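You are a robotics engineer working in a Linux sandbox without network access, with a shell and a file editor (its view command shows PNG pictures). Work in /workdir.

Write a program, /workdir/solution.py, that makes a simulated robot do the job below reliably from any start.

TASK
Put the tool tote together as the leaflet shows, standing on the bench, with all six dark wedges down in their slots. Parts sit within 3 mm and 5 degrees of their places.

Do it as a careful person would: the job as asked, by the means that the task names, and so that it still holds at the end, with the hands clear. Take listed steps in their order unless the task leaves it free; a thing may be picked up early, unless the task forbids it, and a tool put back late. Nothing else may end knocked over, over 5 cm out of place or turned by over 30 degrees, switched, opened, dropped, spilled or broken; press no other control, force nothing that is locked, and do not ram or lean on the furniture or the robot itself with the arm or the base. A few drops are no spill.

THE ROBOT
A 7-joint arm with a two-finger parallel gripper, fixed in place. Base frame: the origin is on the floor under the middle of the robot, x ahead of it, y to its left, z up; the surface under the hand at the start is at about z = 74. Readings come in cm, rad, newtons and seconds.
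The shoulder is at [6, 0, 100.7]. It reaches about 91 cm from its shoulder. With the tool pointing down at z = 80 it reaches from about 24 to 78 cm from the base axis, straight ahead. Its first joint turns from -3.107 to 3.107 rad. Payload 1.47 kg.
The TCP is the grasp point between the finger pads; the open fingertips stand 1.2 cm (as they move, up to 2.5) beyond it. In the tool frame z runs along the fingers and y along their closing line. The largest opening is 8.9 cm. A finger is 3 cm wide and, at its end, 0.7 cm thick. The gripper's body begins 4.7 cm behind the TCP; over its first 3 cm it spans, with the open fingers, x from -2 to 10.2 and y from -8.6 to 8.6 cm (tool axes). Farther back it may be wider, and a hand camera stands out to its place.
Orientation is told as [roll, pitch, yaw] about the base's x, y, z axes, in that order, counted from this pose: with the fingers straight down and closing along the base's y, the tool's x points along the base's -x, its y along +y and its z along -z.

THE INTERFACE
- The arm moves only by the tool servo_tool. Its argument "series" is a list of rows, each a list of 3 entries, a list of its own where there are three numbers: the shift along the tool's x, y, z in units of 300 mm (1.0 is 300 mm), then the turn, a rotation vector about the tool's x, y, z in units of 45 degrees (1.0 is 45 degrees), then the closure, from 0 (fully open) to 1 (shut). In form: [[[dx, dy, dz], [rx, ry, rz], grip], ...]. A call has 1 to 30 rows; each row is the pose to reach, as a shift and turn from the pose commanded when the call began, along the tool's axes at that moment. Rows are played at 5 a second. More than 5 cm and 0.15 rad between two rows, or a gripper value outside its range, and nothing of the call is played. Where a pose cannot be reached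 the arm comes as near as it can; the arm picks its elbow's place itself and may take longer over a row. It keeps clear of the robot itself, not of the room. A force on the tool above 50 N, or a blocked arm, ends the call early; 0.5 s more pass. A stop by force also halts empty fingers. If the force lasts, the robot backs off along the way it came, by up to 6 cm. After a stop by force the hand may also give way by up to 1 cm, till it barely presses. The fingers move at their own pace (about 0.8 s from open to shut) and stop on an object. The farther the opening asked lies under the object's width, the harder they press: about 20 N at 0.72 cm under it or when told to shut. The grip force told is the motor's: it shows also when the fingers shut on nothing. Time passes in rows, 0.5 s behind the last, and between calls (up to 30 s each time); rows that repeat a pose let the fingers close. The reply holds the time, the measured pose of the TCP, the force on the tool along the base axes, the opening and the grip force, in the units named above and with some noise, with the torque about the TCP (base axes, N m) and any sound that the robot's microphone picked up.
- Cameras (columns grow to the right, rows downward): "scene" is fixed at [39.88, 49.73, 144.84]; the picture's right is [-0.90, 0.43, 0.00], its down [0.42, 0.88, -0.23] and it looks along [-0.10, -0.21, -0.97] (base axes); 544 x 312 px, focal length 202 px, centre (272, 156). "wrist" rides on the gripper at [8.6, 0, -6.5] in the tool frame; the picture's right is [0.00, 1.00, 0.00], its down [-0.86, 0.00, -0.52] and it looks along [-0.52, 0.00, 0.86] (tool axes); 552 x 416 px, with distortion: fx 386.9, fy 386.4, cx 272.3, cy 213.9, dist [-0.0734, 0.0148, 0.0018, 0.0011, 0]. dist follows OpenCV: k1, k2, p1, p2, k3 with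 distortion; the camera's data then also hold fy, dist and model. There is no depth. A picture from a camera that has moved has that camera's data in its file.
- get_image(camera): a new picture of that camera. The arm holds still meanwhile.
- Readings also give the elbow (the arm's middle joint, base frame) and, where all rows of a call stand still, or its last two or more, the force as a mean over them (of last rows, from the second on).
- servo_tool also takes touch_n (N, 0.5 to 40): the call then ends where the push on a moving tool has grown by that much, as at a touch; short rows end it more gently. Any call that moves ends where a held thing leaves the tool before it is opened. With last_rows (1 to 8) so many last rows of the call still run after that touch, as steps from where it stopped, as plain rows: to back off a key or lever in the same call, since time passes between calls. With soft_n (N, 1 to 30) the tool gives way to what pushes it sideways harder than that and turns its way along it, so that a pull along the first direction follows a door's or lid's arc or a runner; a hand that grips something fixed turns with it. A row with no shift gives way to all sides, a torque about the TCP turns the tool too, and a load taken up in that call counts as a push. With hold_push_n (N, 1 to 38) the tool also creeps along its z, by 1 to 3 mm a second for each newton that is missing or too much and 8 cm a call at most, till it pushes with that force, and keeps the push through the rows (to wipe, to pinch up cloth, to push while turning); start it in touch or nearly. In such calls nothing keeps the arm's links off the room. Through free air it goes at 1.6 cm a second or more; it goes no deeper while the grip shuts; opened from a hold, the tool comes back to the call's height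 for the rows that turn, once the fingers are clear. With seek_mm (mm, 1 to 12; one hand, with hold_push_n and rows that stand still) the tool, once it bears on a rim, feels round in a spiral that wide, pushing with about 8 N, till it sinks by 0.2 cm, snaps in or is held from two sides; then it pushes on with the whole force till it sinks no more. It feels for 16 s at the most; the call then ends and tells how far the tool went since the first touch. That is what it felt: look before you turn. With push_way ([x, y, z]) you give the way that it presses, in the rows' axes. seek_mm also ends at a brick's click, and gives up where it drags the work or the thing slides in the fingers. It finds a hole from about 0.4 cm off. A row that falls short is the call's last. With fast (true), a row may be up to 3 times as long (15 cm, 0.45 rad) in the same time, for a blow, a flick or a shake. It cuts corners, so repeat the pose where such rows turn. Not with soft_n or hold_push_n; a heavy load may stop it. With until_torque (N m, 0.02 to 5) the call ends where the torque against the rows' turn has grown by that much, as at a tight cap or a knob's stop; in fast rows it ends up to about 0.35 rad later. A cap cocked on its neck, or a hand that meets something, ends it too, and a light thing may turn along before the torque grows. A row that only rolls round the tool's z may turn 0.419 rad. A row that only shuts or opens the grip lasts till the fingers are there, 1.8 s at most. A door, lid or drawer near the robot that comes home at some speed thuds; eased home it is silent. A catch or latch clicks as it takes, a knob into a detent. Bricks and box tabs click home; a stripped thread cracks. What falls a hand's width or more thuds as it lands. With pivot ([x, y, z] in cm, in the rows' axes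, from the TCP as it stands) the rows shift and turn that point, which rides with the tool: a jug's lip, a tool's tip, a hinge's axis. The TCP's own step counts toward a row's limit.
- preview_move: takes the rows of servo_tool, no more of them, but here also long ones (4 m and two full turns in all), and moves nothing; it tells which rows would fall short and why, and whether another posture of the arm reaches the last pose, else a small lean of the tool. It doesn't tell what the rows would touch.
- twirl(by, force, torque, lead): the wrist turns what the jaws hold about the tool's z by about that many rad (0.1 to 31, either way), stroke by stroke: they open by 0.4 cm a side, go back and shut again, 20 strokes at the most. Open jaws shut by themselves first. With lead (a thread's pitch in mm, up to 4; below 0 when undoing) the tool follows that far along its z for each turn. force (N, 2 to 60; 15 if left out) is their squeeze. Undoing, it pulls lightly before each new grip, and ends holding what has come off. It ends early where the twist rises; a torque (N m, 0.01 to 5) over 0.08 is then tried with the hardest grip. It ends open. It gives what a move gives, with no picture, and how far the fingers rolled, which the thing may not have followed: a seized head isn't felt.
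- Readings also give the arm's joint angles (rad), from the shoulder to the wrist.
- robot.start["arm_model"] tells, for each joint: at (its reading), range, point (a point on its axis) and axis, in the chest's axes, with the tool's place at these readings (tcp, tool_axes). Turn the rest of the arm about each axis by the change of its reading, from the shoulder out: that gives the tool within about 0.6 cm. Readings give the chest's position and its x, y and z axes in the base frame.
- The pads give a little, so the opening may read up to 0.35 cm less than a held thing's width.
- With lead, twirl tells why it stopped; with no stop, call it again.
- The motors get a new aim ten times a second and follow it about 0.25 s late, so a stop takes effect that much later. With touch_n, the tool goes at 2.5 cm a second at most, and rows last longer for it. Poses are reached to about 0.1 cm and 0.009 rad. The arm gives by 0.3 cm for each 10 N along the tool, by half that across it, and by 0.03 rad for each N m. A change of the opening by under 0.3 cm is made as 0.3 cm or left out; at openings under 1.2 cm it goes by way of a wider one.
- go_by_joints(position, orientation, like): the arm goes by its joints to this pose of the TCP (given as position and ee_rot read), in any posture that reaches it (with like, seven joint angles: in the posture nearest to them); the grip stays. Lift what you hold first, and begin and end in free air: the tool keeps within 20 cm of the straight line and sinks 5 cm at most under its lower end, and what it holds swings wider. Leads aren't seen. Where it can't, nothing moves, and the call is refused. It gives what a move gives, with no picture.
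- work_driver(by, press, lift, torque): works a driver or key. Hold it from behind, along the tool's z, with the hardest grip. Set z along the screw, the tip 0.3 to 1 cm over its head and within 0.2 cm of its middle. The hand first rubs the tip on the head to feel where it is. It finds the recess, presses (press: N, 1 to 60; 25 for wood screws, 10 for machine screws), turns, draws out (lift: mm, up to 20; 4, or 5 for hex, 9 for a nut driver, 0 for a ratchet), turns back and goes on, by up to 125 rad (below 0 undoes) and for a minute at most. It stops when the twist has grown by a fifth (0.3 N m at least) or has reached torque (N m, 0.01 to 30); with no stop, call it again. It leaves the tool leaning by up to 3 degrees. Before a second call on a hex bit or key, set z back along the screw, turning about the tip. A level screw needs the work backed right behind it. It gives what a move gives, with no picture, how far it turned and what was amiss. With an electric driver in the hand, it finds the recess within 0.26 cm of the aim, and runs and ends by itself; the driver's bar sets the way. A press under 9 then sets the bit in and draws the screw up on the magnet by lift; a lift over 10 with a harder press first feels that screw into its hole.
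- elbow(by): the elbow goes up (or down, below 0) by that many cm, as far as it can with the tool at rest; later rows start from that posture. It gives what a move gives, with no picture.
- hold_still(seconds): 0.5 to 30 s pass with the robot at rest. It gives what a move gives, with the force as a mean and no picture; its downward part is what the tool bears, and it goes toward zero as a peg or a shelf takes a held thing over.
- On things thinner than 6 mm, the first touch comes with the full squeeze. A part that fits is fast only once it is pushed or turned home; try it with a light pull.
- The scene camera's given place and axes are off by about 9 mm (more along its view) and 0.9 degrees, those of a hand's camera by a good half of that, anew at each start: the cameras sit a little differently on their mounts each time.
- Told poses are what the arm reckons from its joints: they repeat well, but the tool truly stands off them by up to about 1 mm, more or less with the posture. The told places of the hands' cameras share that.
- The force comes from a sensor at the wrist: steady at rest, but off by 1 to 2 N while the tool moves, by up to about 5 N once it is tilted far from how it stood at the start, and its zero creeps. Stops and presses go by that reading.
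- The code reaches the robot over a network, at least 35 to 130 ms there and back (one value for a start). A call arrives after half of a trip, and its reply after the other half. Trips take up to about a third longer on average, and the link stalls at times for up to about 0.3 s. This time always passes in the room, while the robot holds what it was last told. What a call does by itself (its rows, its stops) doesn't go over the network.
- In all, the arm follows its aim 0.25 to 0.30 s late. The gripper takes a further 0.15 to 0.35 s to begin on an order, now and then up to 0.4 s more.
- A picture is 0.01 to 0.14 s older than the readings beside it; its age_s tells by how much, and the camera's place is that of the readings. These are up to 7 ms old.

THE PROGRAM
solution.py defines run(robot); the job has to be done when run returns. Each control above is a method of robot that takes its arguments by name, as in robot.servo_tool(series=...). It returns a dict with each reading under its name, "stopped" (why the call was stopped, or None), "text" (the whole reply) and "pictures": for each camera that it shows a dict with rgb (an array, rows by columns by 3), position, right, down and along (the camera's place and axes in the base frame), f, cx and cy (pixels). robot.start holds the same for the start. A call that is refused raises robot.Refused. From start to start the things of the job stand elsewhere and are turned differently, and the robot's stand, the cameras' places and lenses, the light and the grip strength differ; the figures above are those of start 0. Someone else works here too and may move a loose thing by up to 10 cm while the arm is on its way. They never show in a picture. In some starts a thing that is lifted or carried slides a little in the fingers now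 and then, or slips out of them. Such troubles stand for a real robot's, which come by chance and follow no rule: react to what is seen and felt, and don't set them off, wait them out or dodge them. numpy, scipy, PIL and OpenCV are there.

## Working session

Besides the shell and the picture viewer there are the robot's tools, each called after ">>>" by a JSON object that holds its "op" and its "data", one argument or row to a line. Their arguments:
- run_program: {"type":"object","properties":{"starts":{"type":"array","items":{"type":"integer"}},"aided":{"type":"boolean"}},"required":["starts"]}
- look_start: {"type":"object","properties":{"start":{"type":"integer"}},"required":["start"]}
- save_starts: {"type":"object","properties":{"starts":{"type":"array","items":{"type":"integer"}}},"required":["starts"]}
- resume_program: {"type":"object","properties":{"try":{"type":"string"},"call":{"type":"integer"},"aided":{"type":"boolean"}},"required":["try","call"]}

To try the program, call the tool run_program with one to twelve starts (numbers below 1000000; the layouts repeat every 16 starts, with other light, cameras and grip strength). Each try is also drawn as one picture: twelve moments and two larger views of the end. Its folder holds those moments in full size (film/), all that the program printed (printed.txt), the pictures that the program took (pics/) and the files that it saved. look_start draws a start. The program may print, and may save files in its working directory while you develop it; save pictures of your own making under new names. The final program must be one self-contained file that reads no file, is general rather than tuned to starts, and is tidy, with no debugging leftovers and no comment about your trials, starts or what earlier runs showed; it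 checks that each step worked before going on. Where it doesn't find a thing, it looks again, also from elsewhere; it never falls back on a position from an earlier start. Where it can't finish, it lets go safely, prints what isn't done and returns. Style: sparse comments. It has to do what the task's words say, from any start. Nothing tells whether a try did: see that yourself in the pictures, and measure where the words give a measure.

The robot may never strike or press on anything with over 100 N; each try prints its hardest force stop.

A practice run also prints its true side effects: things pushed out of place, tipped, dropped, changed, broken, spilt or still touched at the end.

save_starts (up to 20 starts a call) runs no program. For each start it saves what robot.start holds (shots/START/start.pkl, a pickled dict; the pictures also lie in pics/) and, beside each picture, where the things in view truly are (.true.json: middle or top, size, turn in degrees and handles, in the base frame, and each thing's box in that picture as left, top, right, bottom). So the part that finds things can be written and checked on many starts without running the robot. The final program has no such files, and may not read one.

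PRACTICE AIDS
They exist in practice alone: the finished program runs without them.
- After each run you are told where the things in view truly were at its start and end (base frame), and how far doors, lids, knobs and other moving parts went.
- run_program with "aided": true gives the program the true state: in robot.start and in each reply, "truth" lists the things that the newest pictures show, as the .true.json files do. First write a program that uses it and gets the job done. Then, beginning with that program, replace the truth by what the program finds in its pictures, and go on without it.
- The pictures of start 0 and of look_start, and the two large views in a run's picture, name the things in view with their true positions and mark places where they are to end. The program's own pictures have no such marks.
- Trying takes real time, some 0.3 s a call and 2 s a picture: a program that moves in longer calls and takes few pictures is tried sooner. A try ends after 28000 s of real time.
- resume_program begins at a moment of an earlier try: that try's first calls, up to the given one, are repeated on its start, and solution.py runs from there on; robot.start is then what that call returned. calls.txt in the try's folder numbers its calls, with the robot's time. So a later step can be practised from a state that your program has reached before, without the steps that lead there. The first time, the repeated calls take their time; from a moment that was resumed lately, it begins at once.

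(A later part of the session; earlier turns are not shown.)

View /workdir/tmp/m0.png

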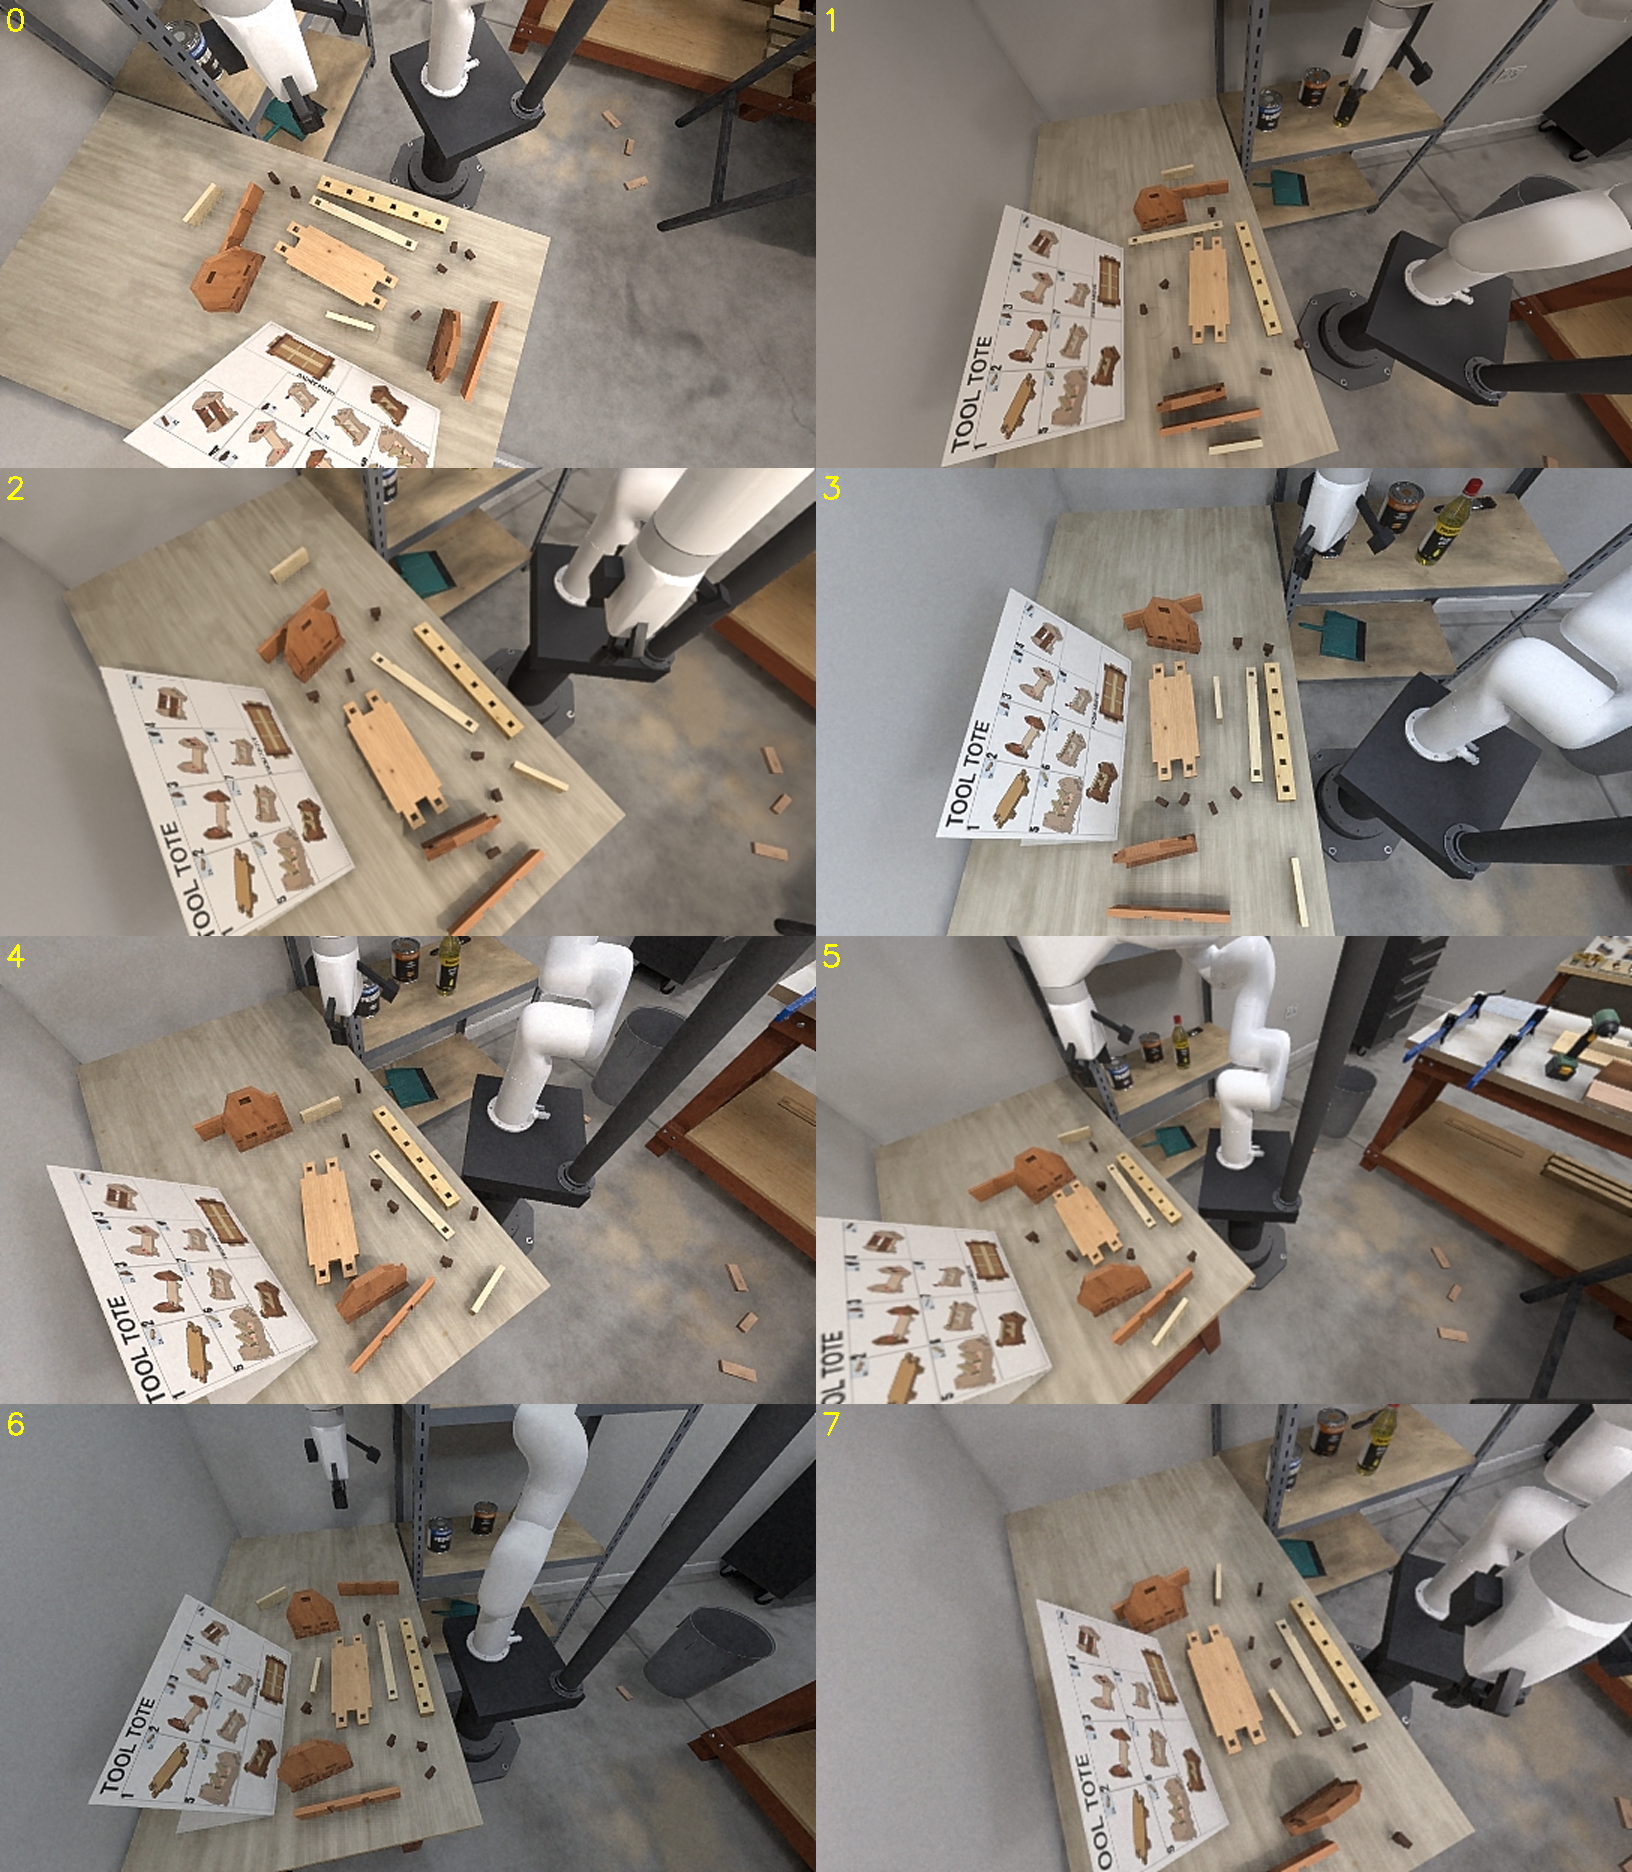

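View /workdir/tmp/m1.png

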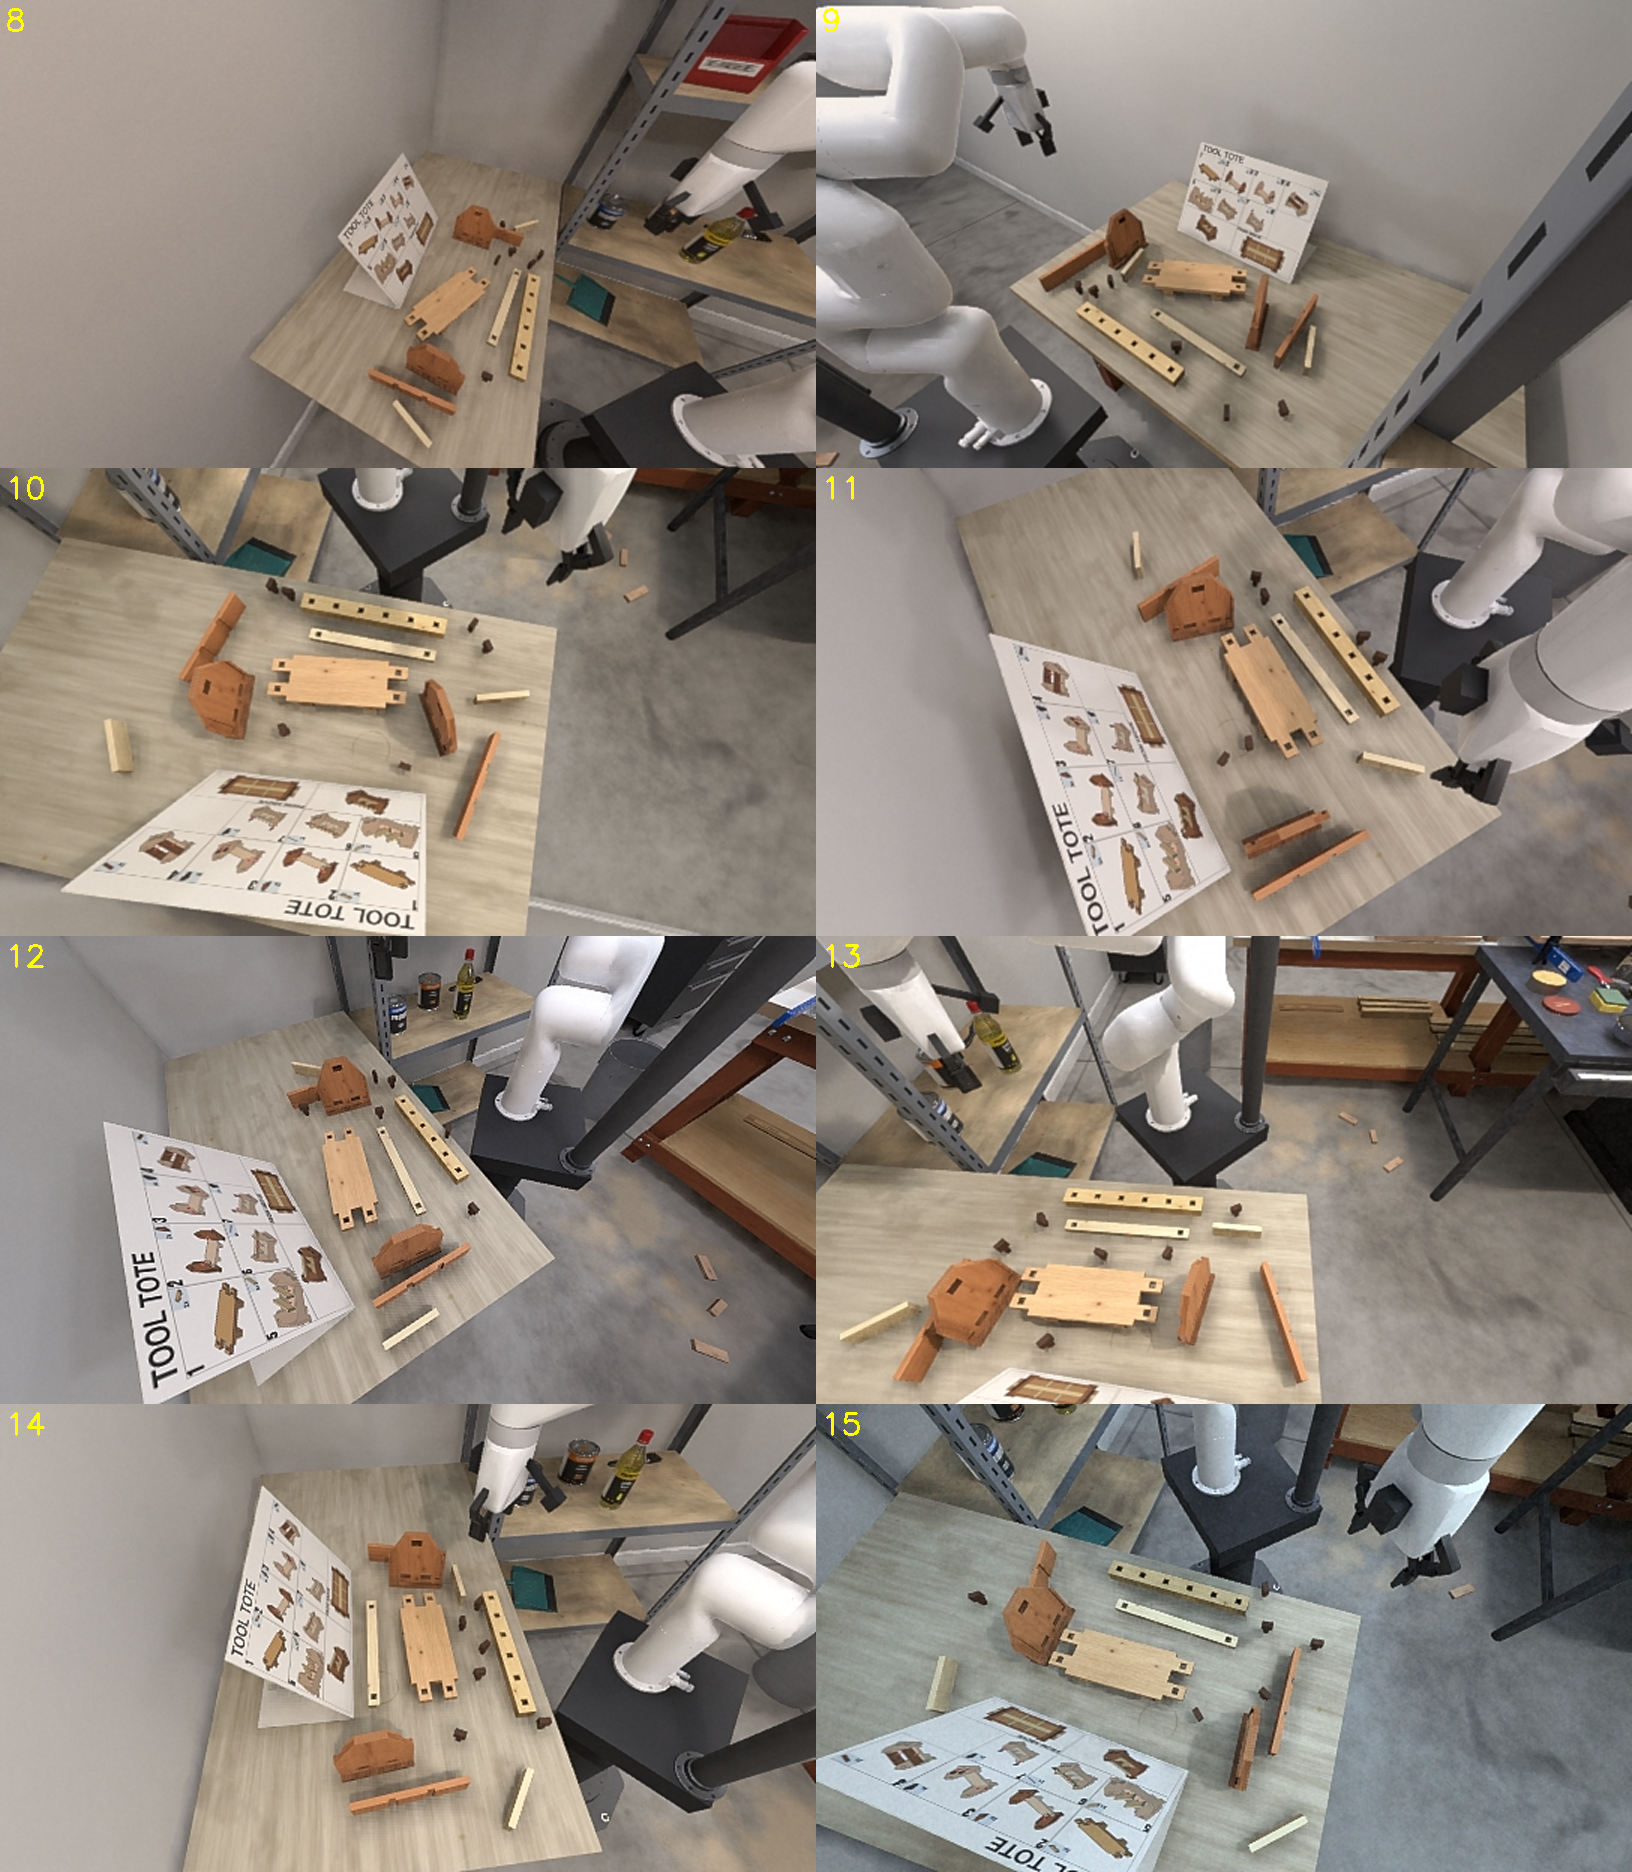

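```bash
cd /workdir; mkdir -p src; cat > src/x_base.py <<'E'
import numpy as np, cv2, pickle
from scipy.spatial.transform import Rotation as Rot
DOWN=np.diag([-1.,1.,-1.])
def rz(a): return Rot.from_euler('z',a).as_matrix()
def unit(v): v=np.asarray(v,float); return v/np.linalg.norm(v)
class Arm:
    def __init__(s,robot):
        s.r=robot; s.last=robot.start; s.p,s.R=s.meas(); s.g=0.0; s.n=0
    def meas(s):
        return np.array(s.last['position'],float), Rot.from_euler('xyz',s.last['ee_rot']).as_matrix()@DOWN
    def move(s,p,R=None,g=None,step=4.0,astep=0.13,**kw):
        p=np.asarray(p,float); R=s.R if R is None else R; g=s.g if g is None else g
        while True:
            d=s.R.T@(p-s.p); w=Rot.from_matrix(s.R.T@R).as_rotvec()
            n=max(1,int(np.ceil(max(np.linalg.norm(d)/step,np.linalg.norm(w)/astep))))
            m=min(n,28)
            rows=[[list(d*k/n/30),list(w*k/n/(np.pi/4)),g] for k in range(1,m+1)]
            if m==n: rows+= [rows[-1]]*2
            s.last=s.r.servo_tool(series=rows,**kw); s.g=g
            s.p=s.p+s.R@d*m/n; s.R=s.R@Rot.from_rotvec(w*m/n).as_matrix()
            pm,Rm=s.meas()
            if s.last['stopped'] or np.linalg.norm(pm-s.p)>0.6:
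                print('SHORT',s.last['text']); s.p,s.R=pm,Rm; return False
            if m==n: return True
    def shot(s,name,cam='wrist'):
        o=s.r.get_image(camera=cam); pic=o['pictures'][cam]
        pickle.dump({k:v for k,v in o.items()},open(f'{name}.pkl','wb'))
        return pic
CAMP=np.array([8.6,0,-6.5]); CAMR=np.array([[0,1,0],[-0.8555,0,-0.5179],[-0.5179,0,0.8555]]).T
def view(cpos,target,az=None):
    a=unit(np.array(target,float)-cpos)
    h=a if az is None else np.array([np.cos(az),np.sin(az),0])
    r=unit(np.cross([0,0,1],h)); r=unit(r-a*(r@a)); d=np.cross(a,r)
    R=Rot.from_matrix(np.c_[r,d,a]@CAMR.T).as_matrix()
    return np.array(cpos)-R@CAMP,R
E
cat > tmp/e1.py <<'E'
def run(robot):
    A=Arm(robot)
    print(robot.start.keys())
    c=np.array([69.9,41.1,87.3]); az=np.radians(44); f=np.array([np.cos(az),np.sin(az),0]); l=np.array([-f[1],f[0],0])
    t=np.radians(20); n=-f*np.cos(t)+np.array([0,0,np.sin(t)]); up=f*np.sin(t)+np.array([0,0,np.cos(t)])
    c=c-f*4.8
    n2=unit(n+0.5*up)
    A.move([40,15,112])
    p,R=view(c+n2*38,c); A.move(p,R); print(A.last['text']); A.shot('all')
    k=0
    for v in (7,0,-7):
        for u in ((15,5,-5,-15) if k%8==0 else (-15,-5,5,15)):
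            q=c+l*u+up*v
            nn=unit(n+(0.3 if v>0 else 0.7 if v==0 else 1.2)*up)
            p,R=view(q+nn*(17 if v>=0 else 19),q); A.move(p,R); A.shot(f'l{k}'); k+=1
E
cat src/x_base.py tmp/e1.py > solution.py
python3 - <<'E'
import sys; sys.path.insert(0,'src')
from x_base import *
c=np.array([69.9,41.1,87.3]); az=np.radians(44); f=np.array([np.cos(az),np.sin(az),0]); l=np.array([-f[1],f[0],0])
p,R=view(c-f*30+[0,0,20],c);print(p,R,np.linalg.det(CAMR))
E
```

```text
[ 55.90594608  27.58609921 105.06563307] [[-0.65130414 -0.69465837  0.305373  ]
 [-0.62895709  0.7193398   0.29489528]
 [-0.42451843  0.         -0.9054193 ]] 1.0001006600000002
```

>>> {"op": "run_program", "data": {
  "starts": [14]
}}

```text
start 14: the program ran to its end; ended at 21 s after 27 calls; force stops 0; side effects: none; picture: runs/003_start14/film.png
truly, at the start (base frame, cm): tote bottom middle [46.8, 26.7, 76.0], turned 136.0 degrees; tote end middle [38.6, 53.4, 82.2], turned -39.0 degrees; tote end middle [61.6, 11.8, 82.2], turned 126.0 degrees; grooved side middle [30.0, 54.0, 76.7], turned 51.0 degrees; grooved side middle [68.1, 7.3, 76.7], turned 30.0 degrees; tote divider middle [14.8, 42.5, 76.0], turned 100.0 degrees; tote divider middle [51.7, 6.8, 76.0], turned 137.0 degrees; handle bar middle [56.3, 34.6, 74.8], turned 133.0 degrees; tusk wedge middle [44.1, 9.3, 76.1], turned 178.0 degrees; tusk wedge middle [29.3, 39.6, 76.1], turned -73.0 degrees; tusk wedge middle [33.6, 25.7, 76.1], turned -41.0 degrees; tusk wedge middle [17.8, 27.2, 76.1], turned -49.0 degrees; tusk wedge middle [36.3, 19.3, 76.1], turned 169.0 degrees; tusk wedge middle [43.8, 16.8, 76.1], turned 41.0 degrees; key stand middle [32.7, 15.7, 75.4], turned -45.0 degrees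; leaflet middle [69.9, 41.1, 87.3], turned -46.0 degrees
truly, at the end (base frame, cm): tote bottom middle [46.8, 26.7, 76.0], turned 136.0 degrees; tote end middle [38.6, 53.4, 82.2], turned -39.0 degrees; tote end middle [61.6, 11.8, 82.2], turned 126.0 degrees; grooved side middle [30.0, 54.0, 76.7], turned 51.0 degrees; grooved side middle [68.1, 7.3, 76.7], turned 30.0 degrees; tote divider middle [14.8, 42.5, 76.0], turned 100.0 degrees; tote divider middle [51.7, 6.8, 76.0], turned 137.0 degrees; handle bar middle [56.3, 34.6, 74.8], turned 133.0 degrees; tusk wedge middle [44.1, 9.3, 76.1], turned 178.0 degrees; tusk wedge middle [29.3, 39.6, 76.1], turned -73.0 degrees; tusk wedge middle [33.6, 25.7, 76.1], turned -41.0 degrees; tusk wedge middle [17.8, 27.2, 76.1], turned -49.0 degrees; tusk wedge middle [36.3, 19.3, 76.1], turned 169.0 degrees; tusk wedge middle [43.8, 16.8, 76.1], turned 41.0 degrees; leaflet middle [69.9, 41.1, 87.3], turned -46.0 degrees
 1 (row 1: joint 1 at its end (1 is at the shoulder); short by 3.2 cm and 0.035 rad)
joints allow a turn about the tool's z of: [5.934, 0.0]
chest position: [0.01, -0.0, 100.69]
chest axes: [[1.0, 0.0, 0.0], [0.0, 1.0, 0.0], [0.0, 0.0, 1.0]]
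SHORT clock: 17.6
position: [67.63, 34.97, 98.03]
ee_rot: [-0.004, -0.222, 0.758]
ft_force: [-0.2, -0.3, 0.0]
wrist_torque: [0.05, 0.0, -0.01]
opening: 8.89
gripper_force: 0.1
joint angles: [3.063, -1.178, -1.613, 0.984, -1.258, 1.532, -2.972]
elbow: [33.51, 3.1, 111.7]
out of reach, approached as far as the arm can: row 1 (row 1: joint 1 at its end (1 is at the shoulder); short by 3.7 cm and 0.087 rad)
joints allow a turn about the tool's z of: [5.934, 0.0]
chest position: [0.01, -0.0, 100.69]
chest axes: [[1.0, 0.0, 0.0], [0.0, 1.0, 0.0], [0.0, 0.0, 1.0]]
SHORT clock: 18.6
position: [67.44, 35.03, 97.95]
ee_rot: [-0.004, -0.22, 0.759]
ft_force: [-0.2, 0.1, 0.1]
wrist_torque: [-0.01, -0.01, -0.02]
opening: 8.89
gripper_force: 0.1
joint angles: [3.058, -1.178, -1.613, 0.997, -1.258, 1.531, -2.967]
elbow: [33.52, 2.91, 111.69]
out of reach, approached as far as the arm can: row 1 (row 1: joint 1 at its end (1 is at the shoulder); short by 2.6 cm and 0.105 rad)
joints allow a turn about the tool's z of: [5.934, 0.0]
chest position: [0.01, -0.0, 100.69]
chest axes: [[1.0, 0.0, 0.0], [0.0, 1.0, 0.0], [0.0, 0.0, 1.0]]
SHORT clock: 19.5
position: [67.46, 35.01, 97.94]
ee_rot: [-0.003, -0.22, 0.757]
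ft_force: [-0.2, 0.1, 0.2]
wrist_torque: [-0.01, 0.0, -0.02]
opening: 8.89
gripper_force: 0.1
joint angles: [3.058, -1.178, -1.613, 0.997, -1.258, 1.531, -2.967]
elbow: [33.52, 2.91, 111.69]
out of reach, approached as far as the arm can: row 1 (row 1: joint 1 at its end (1 is at the shoulder); short by 2.0 cm and 0.105 rad)
joints allow a turn about the tool's z of: [5.934, 0.0]
chest position: [0.01, -0.0, 100.69]
chest axes: [[1.0, 0.0, 0.0], [0.0, 1.0, 0.0], [0.0, 0.0, 1.0]]
SHORT clock: 20.4
position: [67.52, 34.92, 97.83]
ee_rot: [-0.003, -0.22, 0.757]
ft_force: [0.1, -0.1, 0.2]
wrist_torque: [0.01, 0.03, 0.0]
opening: 8.89
gripper_force: 0.1
joint angles: [3.054, -1.18, -1.613, 0.997, -1.258, 1.529, -2.967]
elbow: [33.52, 2.91, 111.69]
out of reach, approached as far as the arm can: row 1 (row 1: joint 1 at its end (1 is at the shoulder); short by 3.4 cm and 0.105 rad)
joints allow a turn about the tool's z of: [5.934, 0.0]
chest position: [0.01, -0.0, 100.69]
chest axes: [[1.0, 0.0, 0.0], [0.0, 1.0, 0.0], [0.0, 0.0, 1.0]]
```

```bash
cd /workdir; ls runs/003_start14 runs/003_start14/pics; head -c 1500 runs/003_start14/printed.txt; cat runs/003_start14/calls.txt | cut -c1-150 | head; python3 -c "
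import pickle
s=pickle.load(open('shots/14/start.pkl','rb'));print(s['text'])"
```

```text
runs/003_start14:
all.pkl
calls.txt
film
film.png
l0.pkl
l1.pkl
l10.pkl
l11.pkl
l2.pkl
l3.pkl
l4.pkl
l5.pkl
l6.pkl
l7.pkl
l8.pkl
l9.pkl
pics
printed.txt
solution.py

runs/003_start14/pics:
000_scene.json
000_scene.png
000_wrist.json
000_wrist.png
003_wrist.json
003_wrist.png
006_wrist.json
006_wrist.png
008_wrist.json
008_wrist.png
010_wrist.json
010_wrist.png
013_wrist.json
013_wrist.png
015_wrist.json
015_wrist.png
017_wrist.json
017_wrist.png
019_wrist.json
019_wrist.png
021_wrist.json
021_wrist.png
024_wrist.json
024_wrist.png
026_wrist.json
026_wrist.png
028_wrist.json
028_wrist.png
030_wrist.json
030_wrist.png
dict_keys(['stopped', 'text', 'clock', 'position', 'ee_rot', 'ft_force', 'wrist_torque', 'opening', 'gripper_force', 'joint angles', 'elbow', 'chest position', 'chest axes', 'pictures', 'arm_model'])
clock: 4.1
position: [54.7, 26.38, 110.36]
ee_rot: [0.005, -0.213, 0.762]
ft_force: [-0.4, 0.0, 0.1]
mean force: [0.13, 0.08, 0.27]
wrist_torque: [0.0, -0.04, -0.02]
opening: 8.89
gripper_force: 0.0
joint angles: [2.412, -0.527, -1.566, 1.569, -0.539, 1.363, -3.058]
elbow: [20.48, -5.89, 126.01]
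joints allow a turn about the tool's z of: [6.283, -0.175]
chest position: [0.01, -0.0, 100.69]
chest axes: [[1.0, 0.0, 0.0], [0.0, 1.0, 0.0], [0.0, 0.0, 1.0]]
SHORT clock: 8.0
position: [62.41, 40.17, 101.48]
ee_rot: [0.004, -0.384, 0.764]
ft_force: [-0.1, 0.0, 0.2]
mean force: [0.2, -0.17, 0.38]
wrist_torque: [0.0, 0.02, -0.03]
opening: 8.89
gripper_force: 0.1
joint angles: [2.929, -1.086, -1.576, 1.318, -1.232, 1.323, -2.766]
elbow: [32.39, -0.31, 114.4]
joints allow a turn about the tool's z of: [5.934, -0.175]
chest position: [0.01, -0.0, 100.69]
chest axes: [[1.0, 0.0, 0.0], [0.0, 1.0, 0.0], [0.0, 0.0, 1.0]]
SHORT clock: 11.7
position: [72.96, 29.7, 101.28]
ee_rot: [-0.006, -0.384, 0.768]
ft_force: [-0.4, -0.2, 0.1]
wrist_torque: [0.04, -0.03, -0.04]
opening: 8.89
gripper_force: 0.0
joint angles: [2.941, -1.339, -1.288, 1.004, -1.553, 1.55, -3.068]
elbow: [34.61, -0.69, 108.9]
out of reach, approached as far as the arm can: row 2 (row 2: joint 7 at its end (1 is at the shoulder); sh1 1.6 s servo_tool
2 4.1 s servo_tool
3 4.2 s get_image
4 6.3 s servo_tool
5 6.4 s get_image
6 8.0 s servo_tool
7 8.1 s get_image
8 9.8 s servo_tool
9 9.9 s get_image
10 11.7 s servo_tool
clock: 0.0
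position: [44.74, 11.8, 102.4]
ee_rot: [0.0, 0.0, 0.002]
ft_force: [0.0, 0.0, 0.0]
wrist_torque: [0.0, 0.0, 0.0]
opening: 8.89
gripper_force: 0.1
joint angles: [1.367, -0.436, -0.904, 2.121, -0.351, 1.318, -2.541]
elbow: [8.09, -10.1, 128.6]
chest position: [0.01, -0.0, 100.69]
chest axes: [[1.0, 0.0004, 0.0], [-0.0004, 1.0, 0.0], [0.0, 0.0, 1.0]]
```

View /workdir/runs/003_start14/film.png

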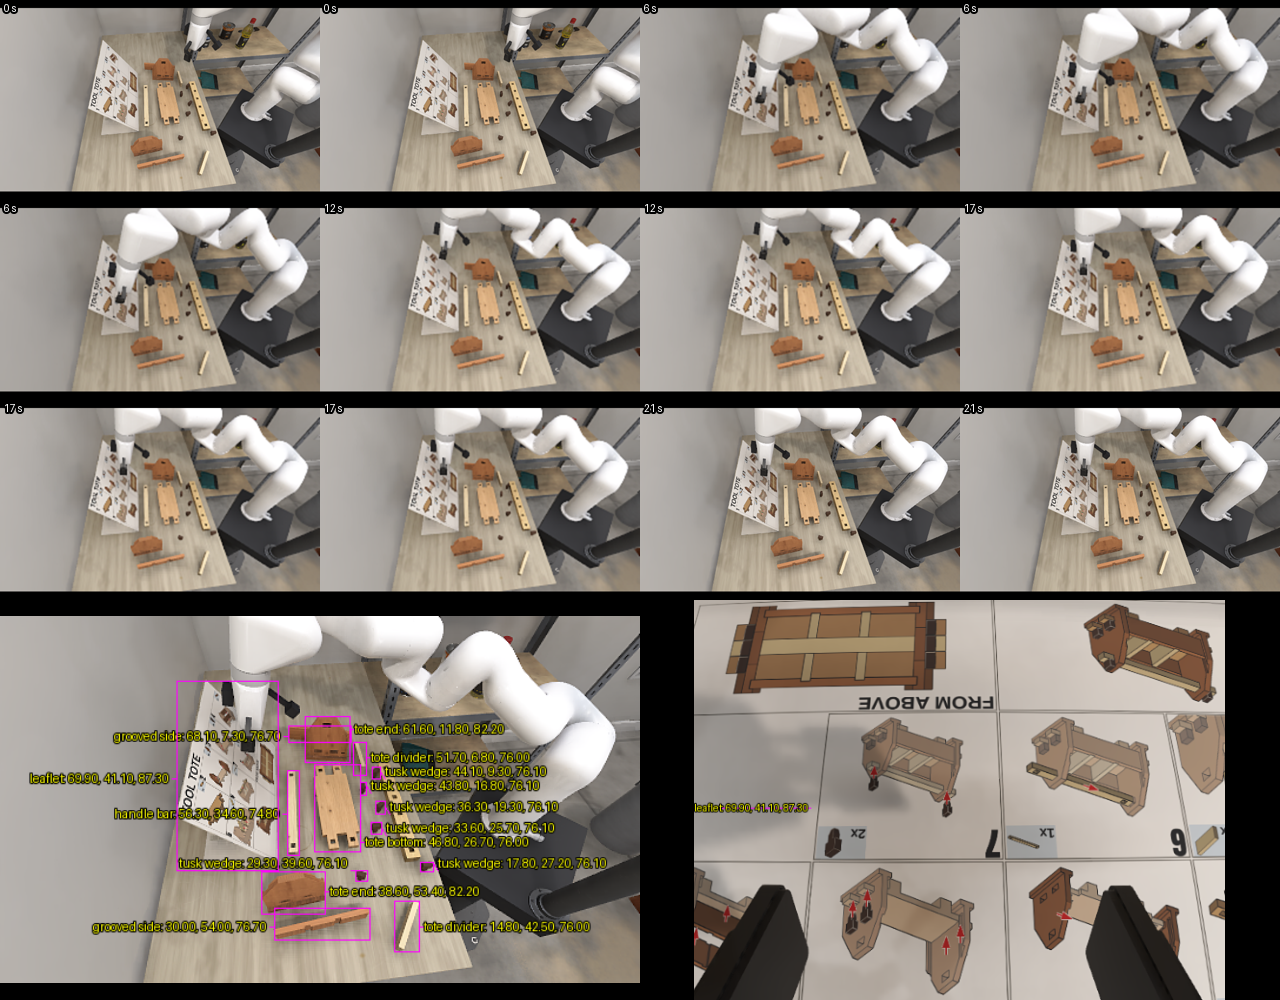

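```bash
cd /workdir; python3 - <<'E'
import cv2,numpy as np
ims=[cv2.resize(cv2.imread(f'runs/003_start14/pics/{n:03d}_wrist.png')[::-1,::-1],None,fx=1.5,fy=1.5,interpolation=cv2.INTER_CUBIC) for n in (3,6,8,10,13,21)]
cv2.imwrite('tmp/v.png',np.vstack([np.hstack(ims[i:i+2]) for i in (0,2,4)]))
E
```

```text
(no output)
```

View /workdir/tmp/v.png

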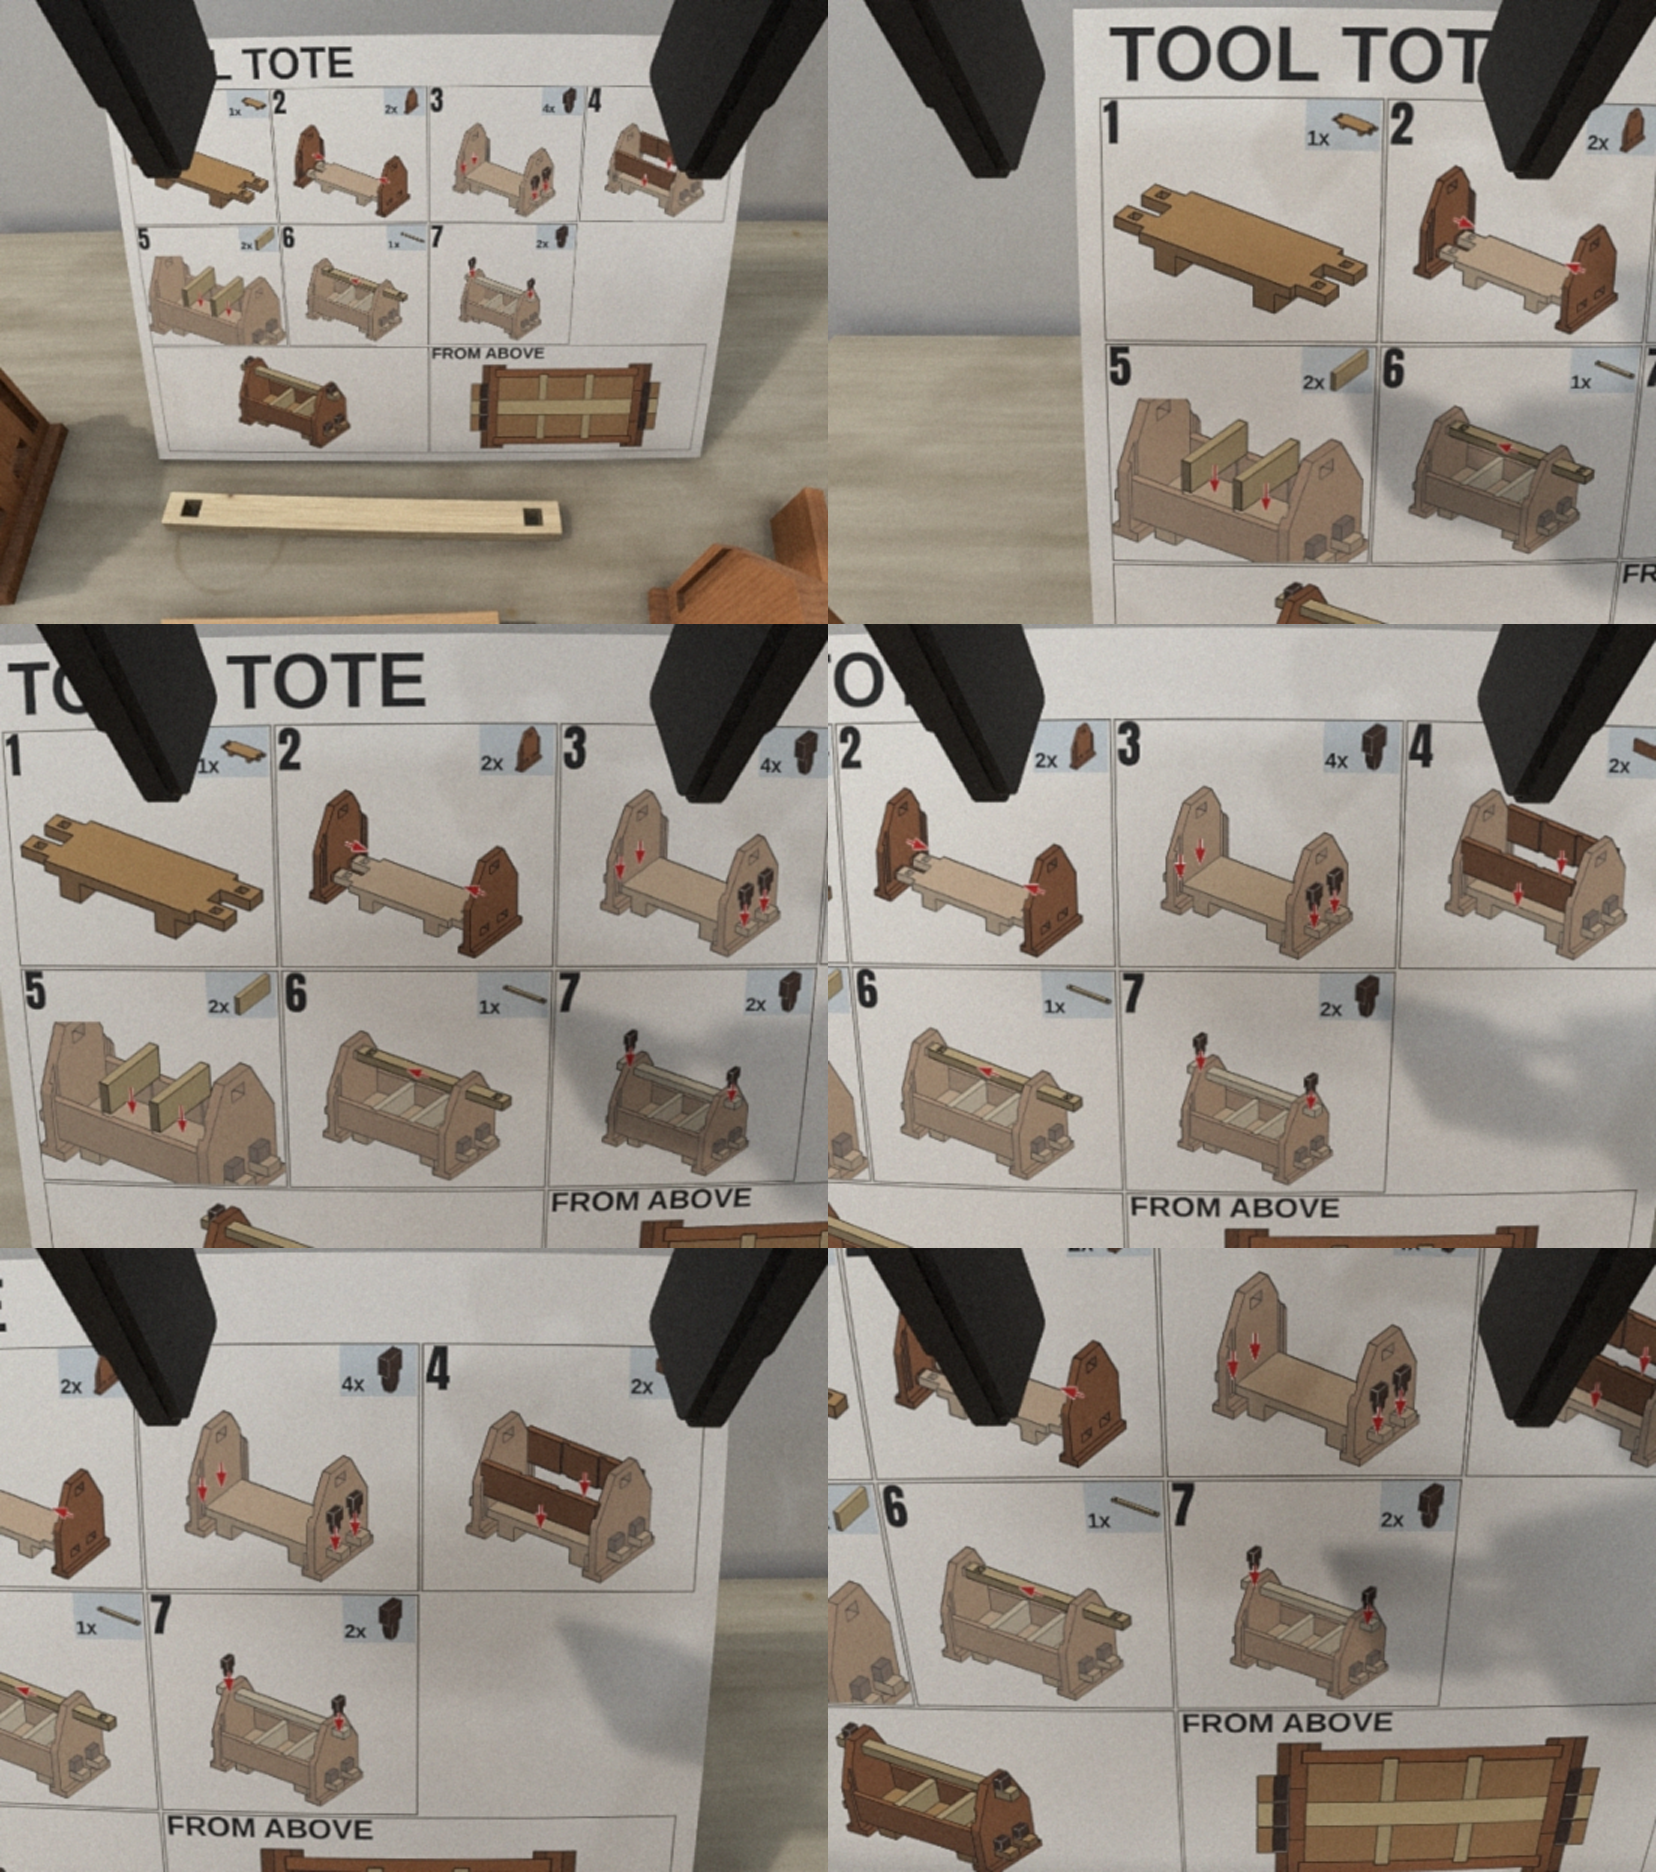

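```bash
cd /workdir; cat >> src/x_base.py <<'E'
class Kin:
    def __init__(s,start):
        m=start['arm_model']; s.q0=np.array(m['at']); s.lim=np.array(m['range'])
        C=np.array(start['chest axes']).T; o=np.array(start['chest position'])
        s.pt=np.array(m['point'])@C.T+o; ax=np.array(m['axis'])@C.T; s.ax=ax/np.linalg.norm(ax,axis=1)[:,None]
        s.tcp=C@np.array(m['tcp'])+o; s.R0=Rot.from_matrix(C@np.array(m['tool_axes']).T).as_matrix()
    def fk(s,q):
        R=np.eye(3); t=np.zeros(3); P=[];A=[]
        for i in range(7):
            P.append(R@s.pt[i]+t); A.append(R@s.ax[i])
            Q=cv2.Rodrigues(s.ax[i]*(q[i]-s.q0[i]))[0]
            t=t+R@(s.pt[i]-Q@s.pt[i]); R=R@Q
        return R@s.tcp+t,R@s.R0,np.array(P),np.array(A)
    def ik(s,p,R,q=None):
        if q is None:
            az=np.arctan2(p[1],p[0]-6); yaw=np.arctan2(-R[1,0],-R[0,0])
            q=np.array([az,0.3,0,1.3,0,1.0,(az-yaw+2*np.pi)%(2*np.pi)-np.pi])
        q=np.array(q,float)
        for it in range(60):
            t,Rt,P,A=s.fk(q); e=np.r_[p-t,30*cv2.Rodrigues(R@Rt.T)[0].ravel()]
            if np.linalg.norm(e)<0.01: break
            J=np.vstack([np.cross(A,t-P).T,30*A.T]); J[:,2]*=0.2
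            d=J.T@np.linalg.solve(J@J.T+np.eye(6),e); d[2]*=0.2
            q=np.clip(q+d*min(1,0.4/np.abs(d).max()),s.lim[:,0]+0.03,s.lim[:,1]-0.03)
        return q,np.linalg.norm(e)
def jump(A,K,p,R):
    q,e=K.ik(p,R)
    if e>0.1: print('no ik',np.round(p,1),q.round(2),e); return False
    try: A.last=A.r.go_by_joints(position=list(p),orientation=list(Rot.from_matrix(R@DOWN).as_euler('xyz')),like=list(q))
    except A.r.Refused as ex: print('refused',ex); return False
    A.p,A.R=A.meas(); print('jump',q.round(2),A.last['joint angles'],A.last['stopped'],A.last['clock']); return True
def go(A,K,p,R):
    q,e=K.ik(p,R)
    if e>0.1: print('no ik',np.round(p,1),q.round(2),e); return False
    q0=np.array(A.last['joint angles'])
    n=int(np.abs(q-q0).max()/0.8)+1
    for k in range(1,n+1):
        pp,RR,_,_=K.fk(q0+(q-q0)*k/n); A.move(pp,RR)
    print('go',q.round(2),A.last['joint angles']); return True
E
cat > tmp/e2.py <<'E'
def run(robot):
    A=Arm(robot); K=Kin(robot.start)
    A.move([42,15,112])
    jump(A,K,np.array([42,20,112.]),rz(1.2)@DOWN)
    T={t['name']+str(i):t for i,t in enumerate(robot.start['truth'])}
    print(list(T))
    def orbit(name,c,views):
        for k,(az,el,d) in enumerate(views):
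            az,el=np.radians([az,el]); a=np.array([np.cos(az)*np.cos(el),np.sin(az)*np.cos(el),-np.sin(el)])
            p,R=view(np.array(c)-a*d,c,az)
            if K.ik(p,R)[1]>0.1: print('skip',name,k); continue
            if A.p[2]<97: A.move([A.p[0],A.p[1],97])
            hp=np.array([p[0],p[1],max(p[2],97)])
            if go(A,K,hp,R) and A.move(p): A.shot(f'{name}_{k}')
    orbit('bot',[46.8,26.7,76],[(65,85,34),(65,55,34),(136,50,34),(225,60,34),(316,50,34),(10,50,34),(100,35,32)])
    orbit('endA',[38.6,53.4,81],[(141,30,27),(141,55,29),(110,40,28),(170,40,28),(141,88,29),(321,35,30),(321,60,29),(290,40,29),(25,45,29),(231,55,30)])
    orbit('sideA',[30,54,77],[(321,45,27),(321,85,27),(300,40,27)])
    orbit('wedge',[17.8,27.2,76],[(131,25,15),(221,30,15),(311,30,15),(20,30,15),(131,80,16)])
    orbit('div',[14.8,42.5,76],[(190,40,18),(140,40,18),(190,85,18)])
E
cat src/x_base.py tmp/e2.py > solution.py
```

```text
(no output)
```

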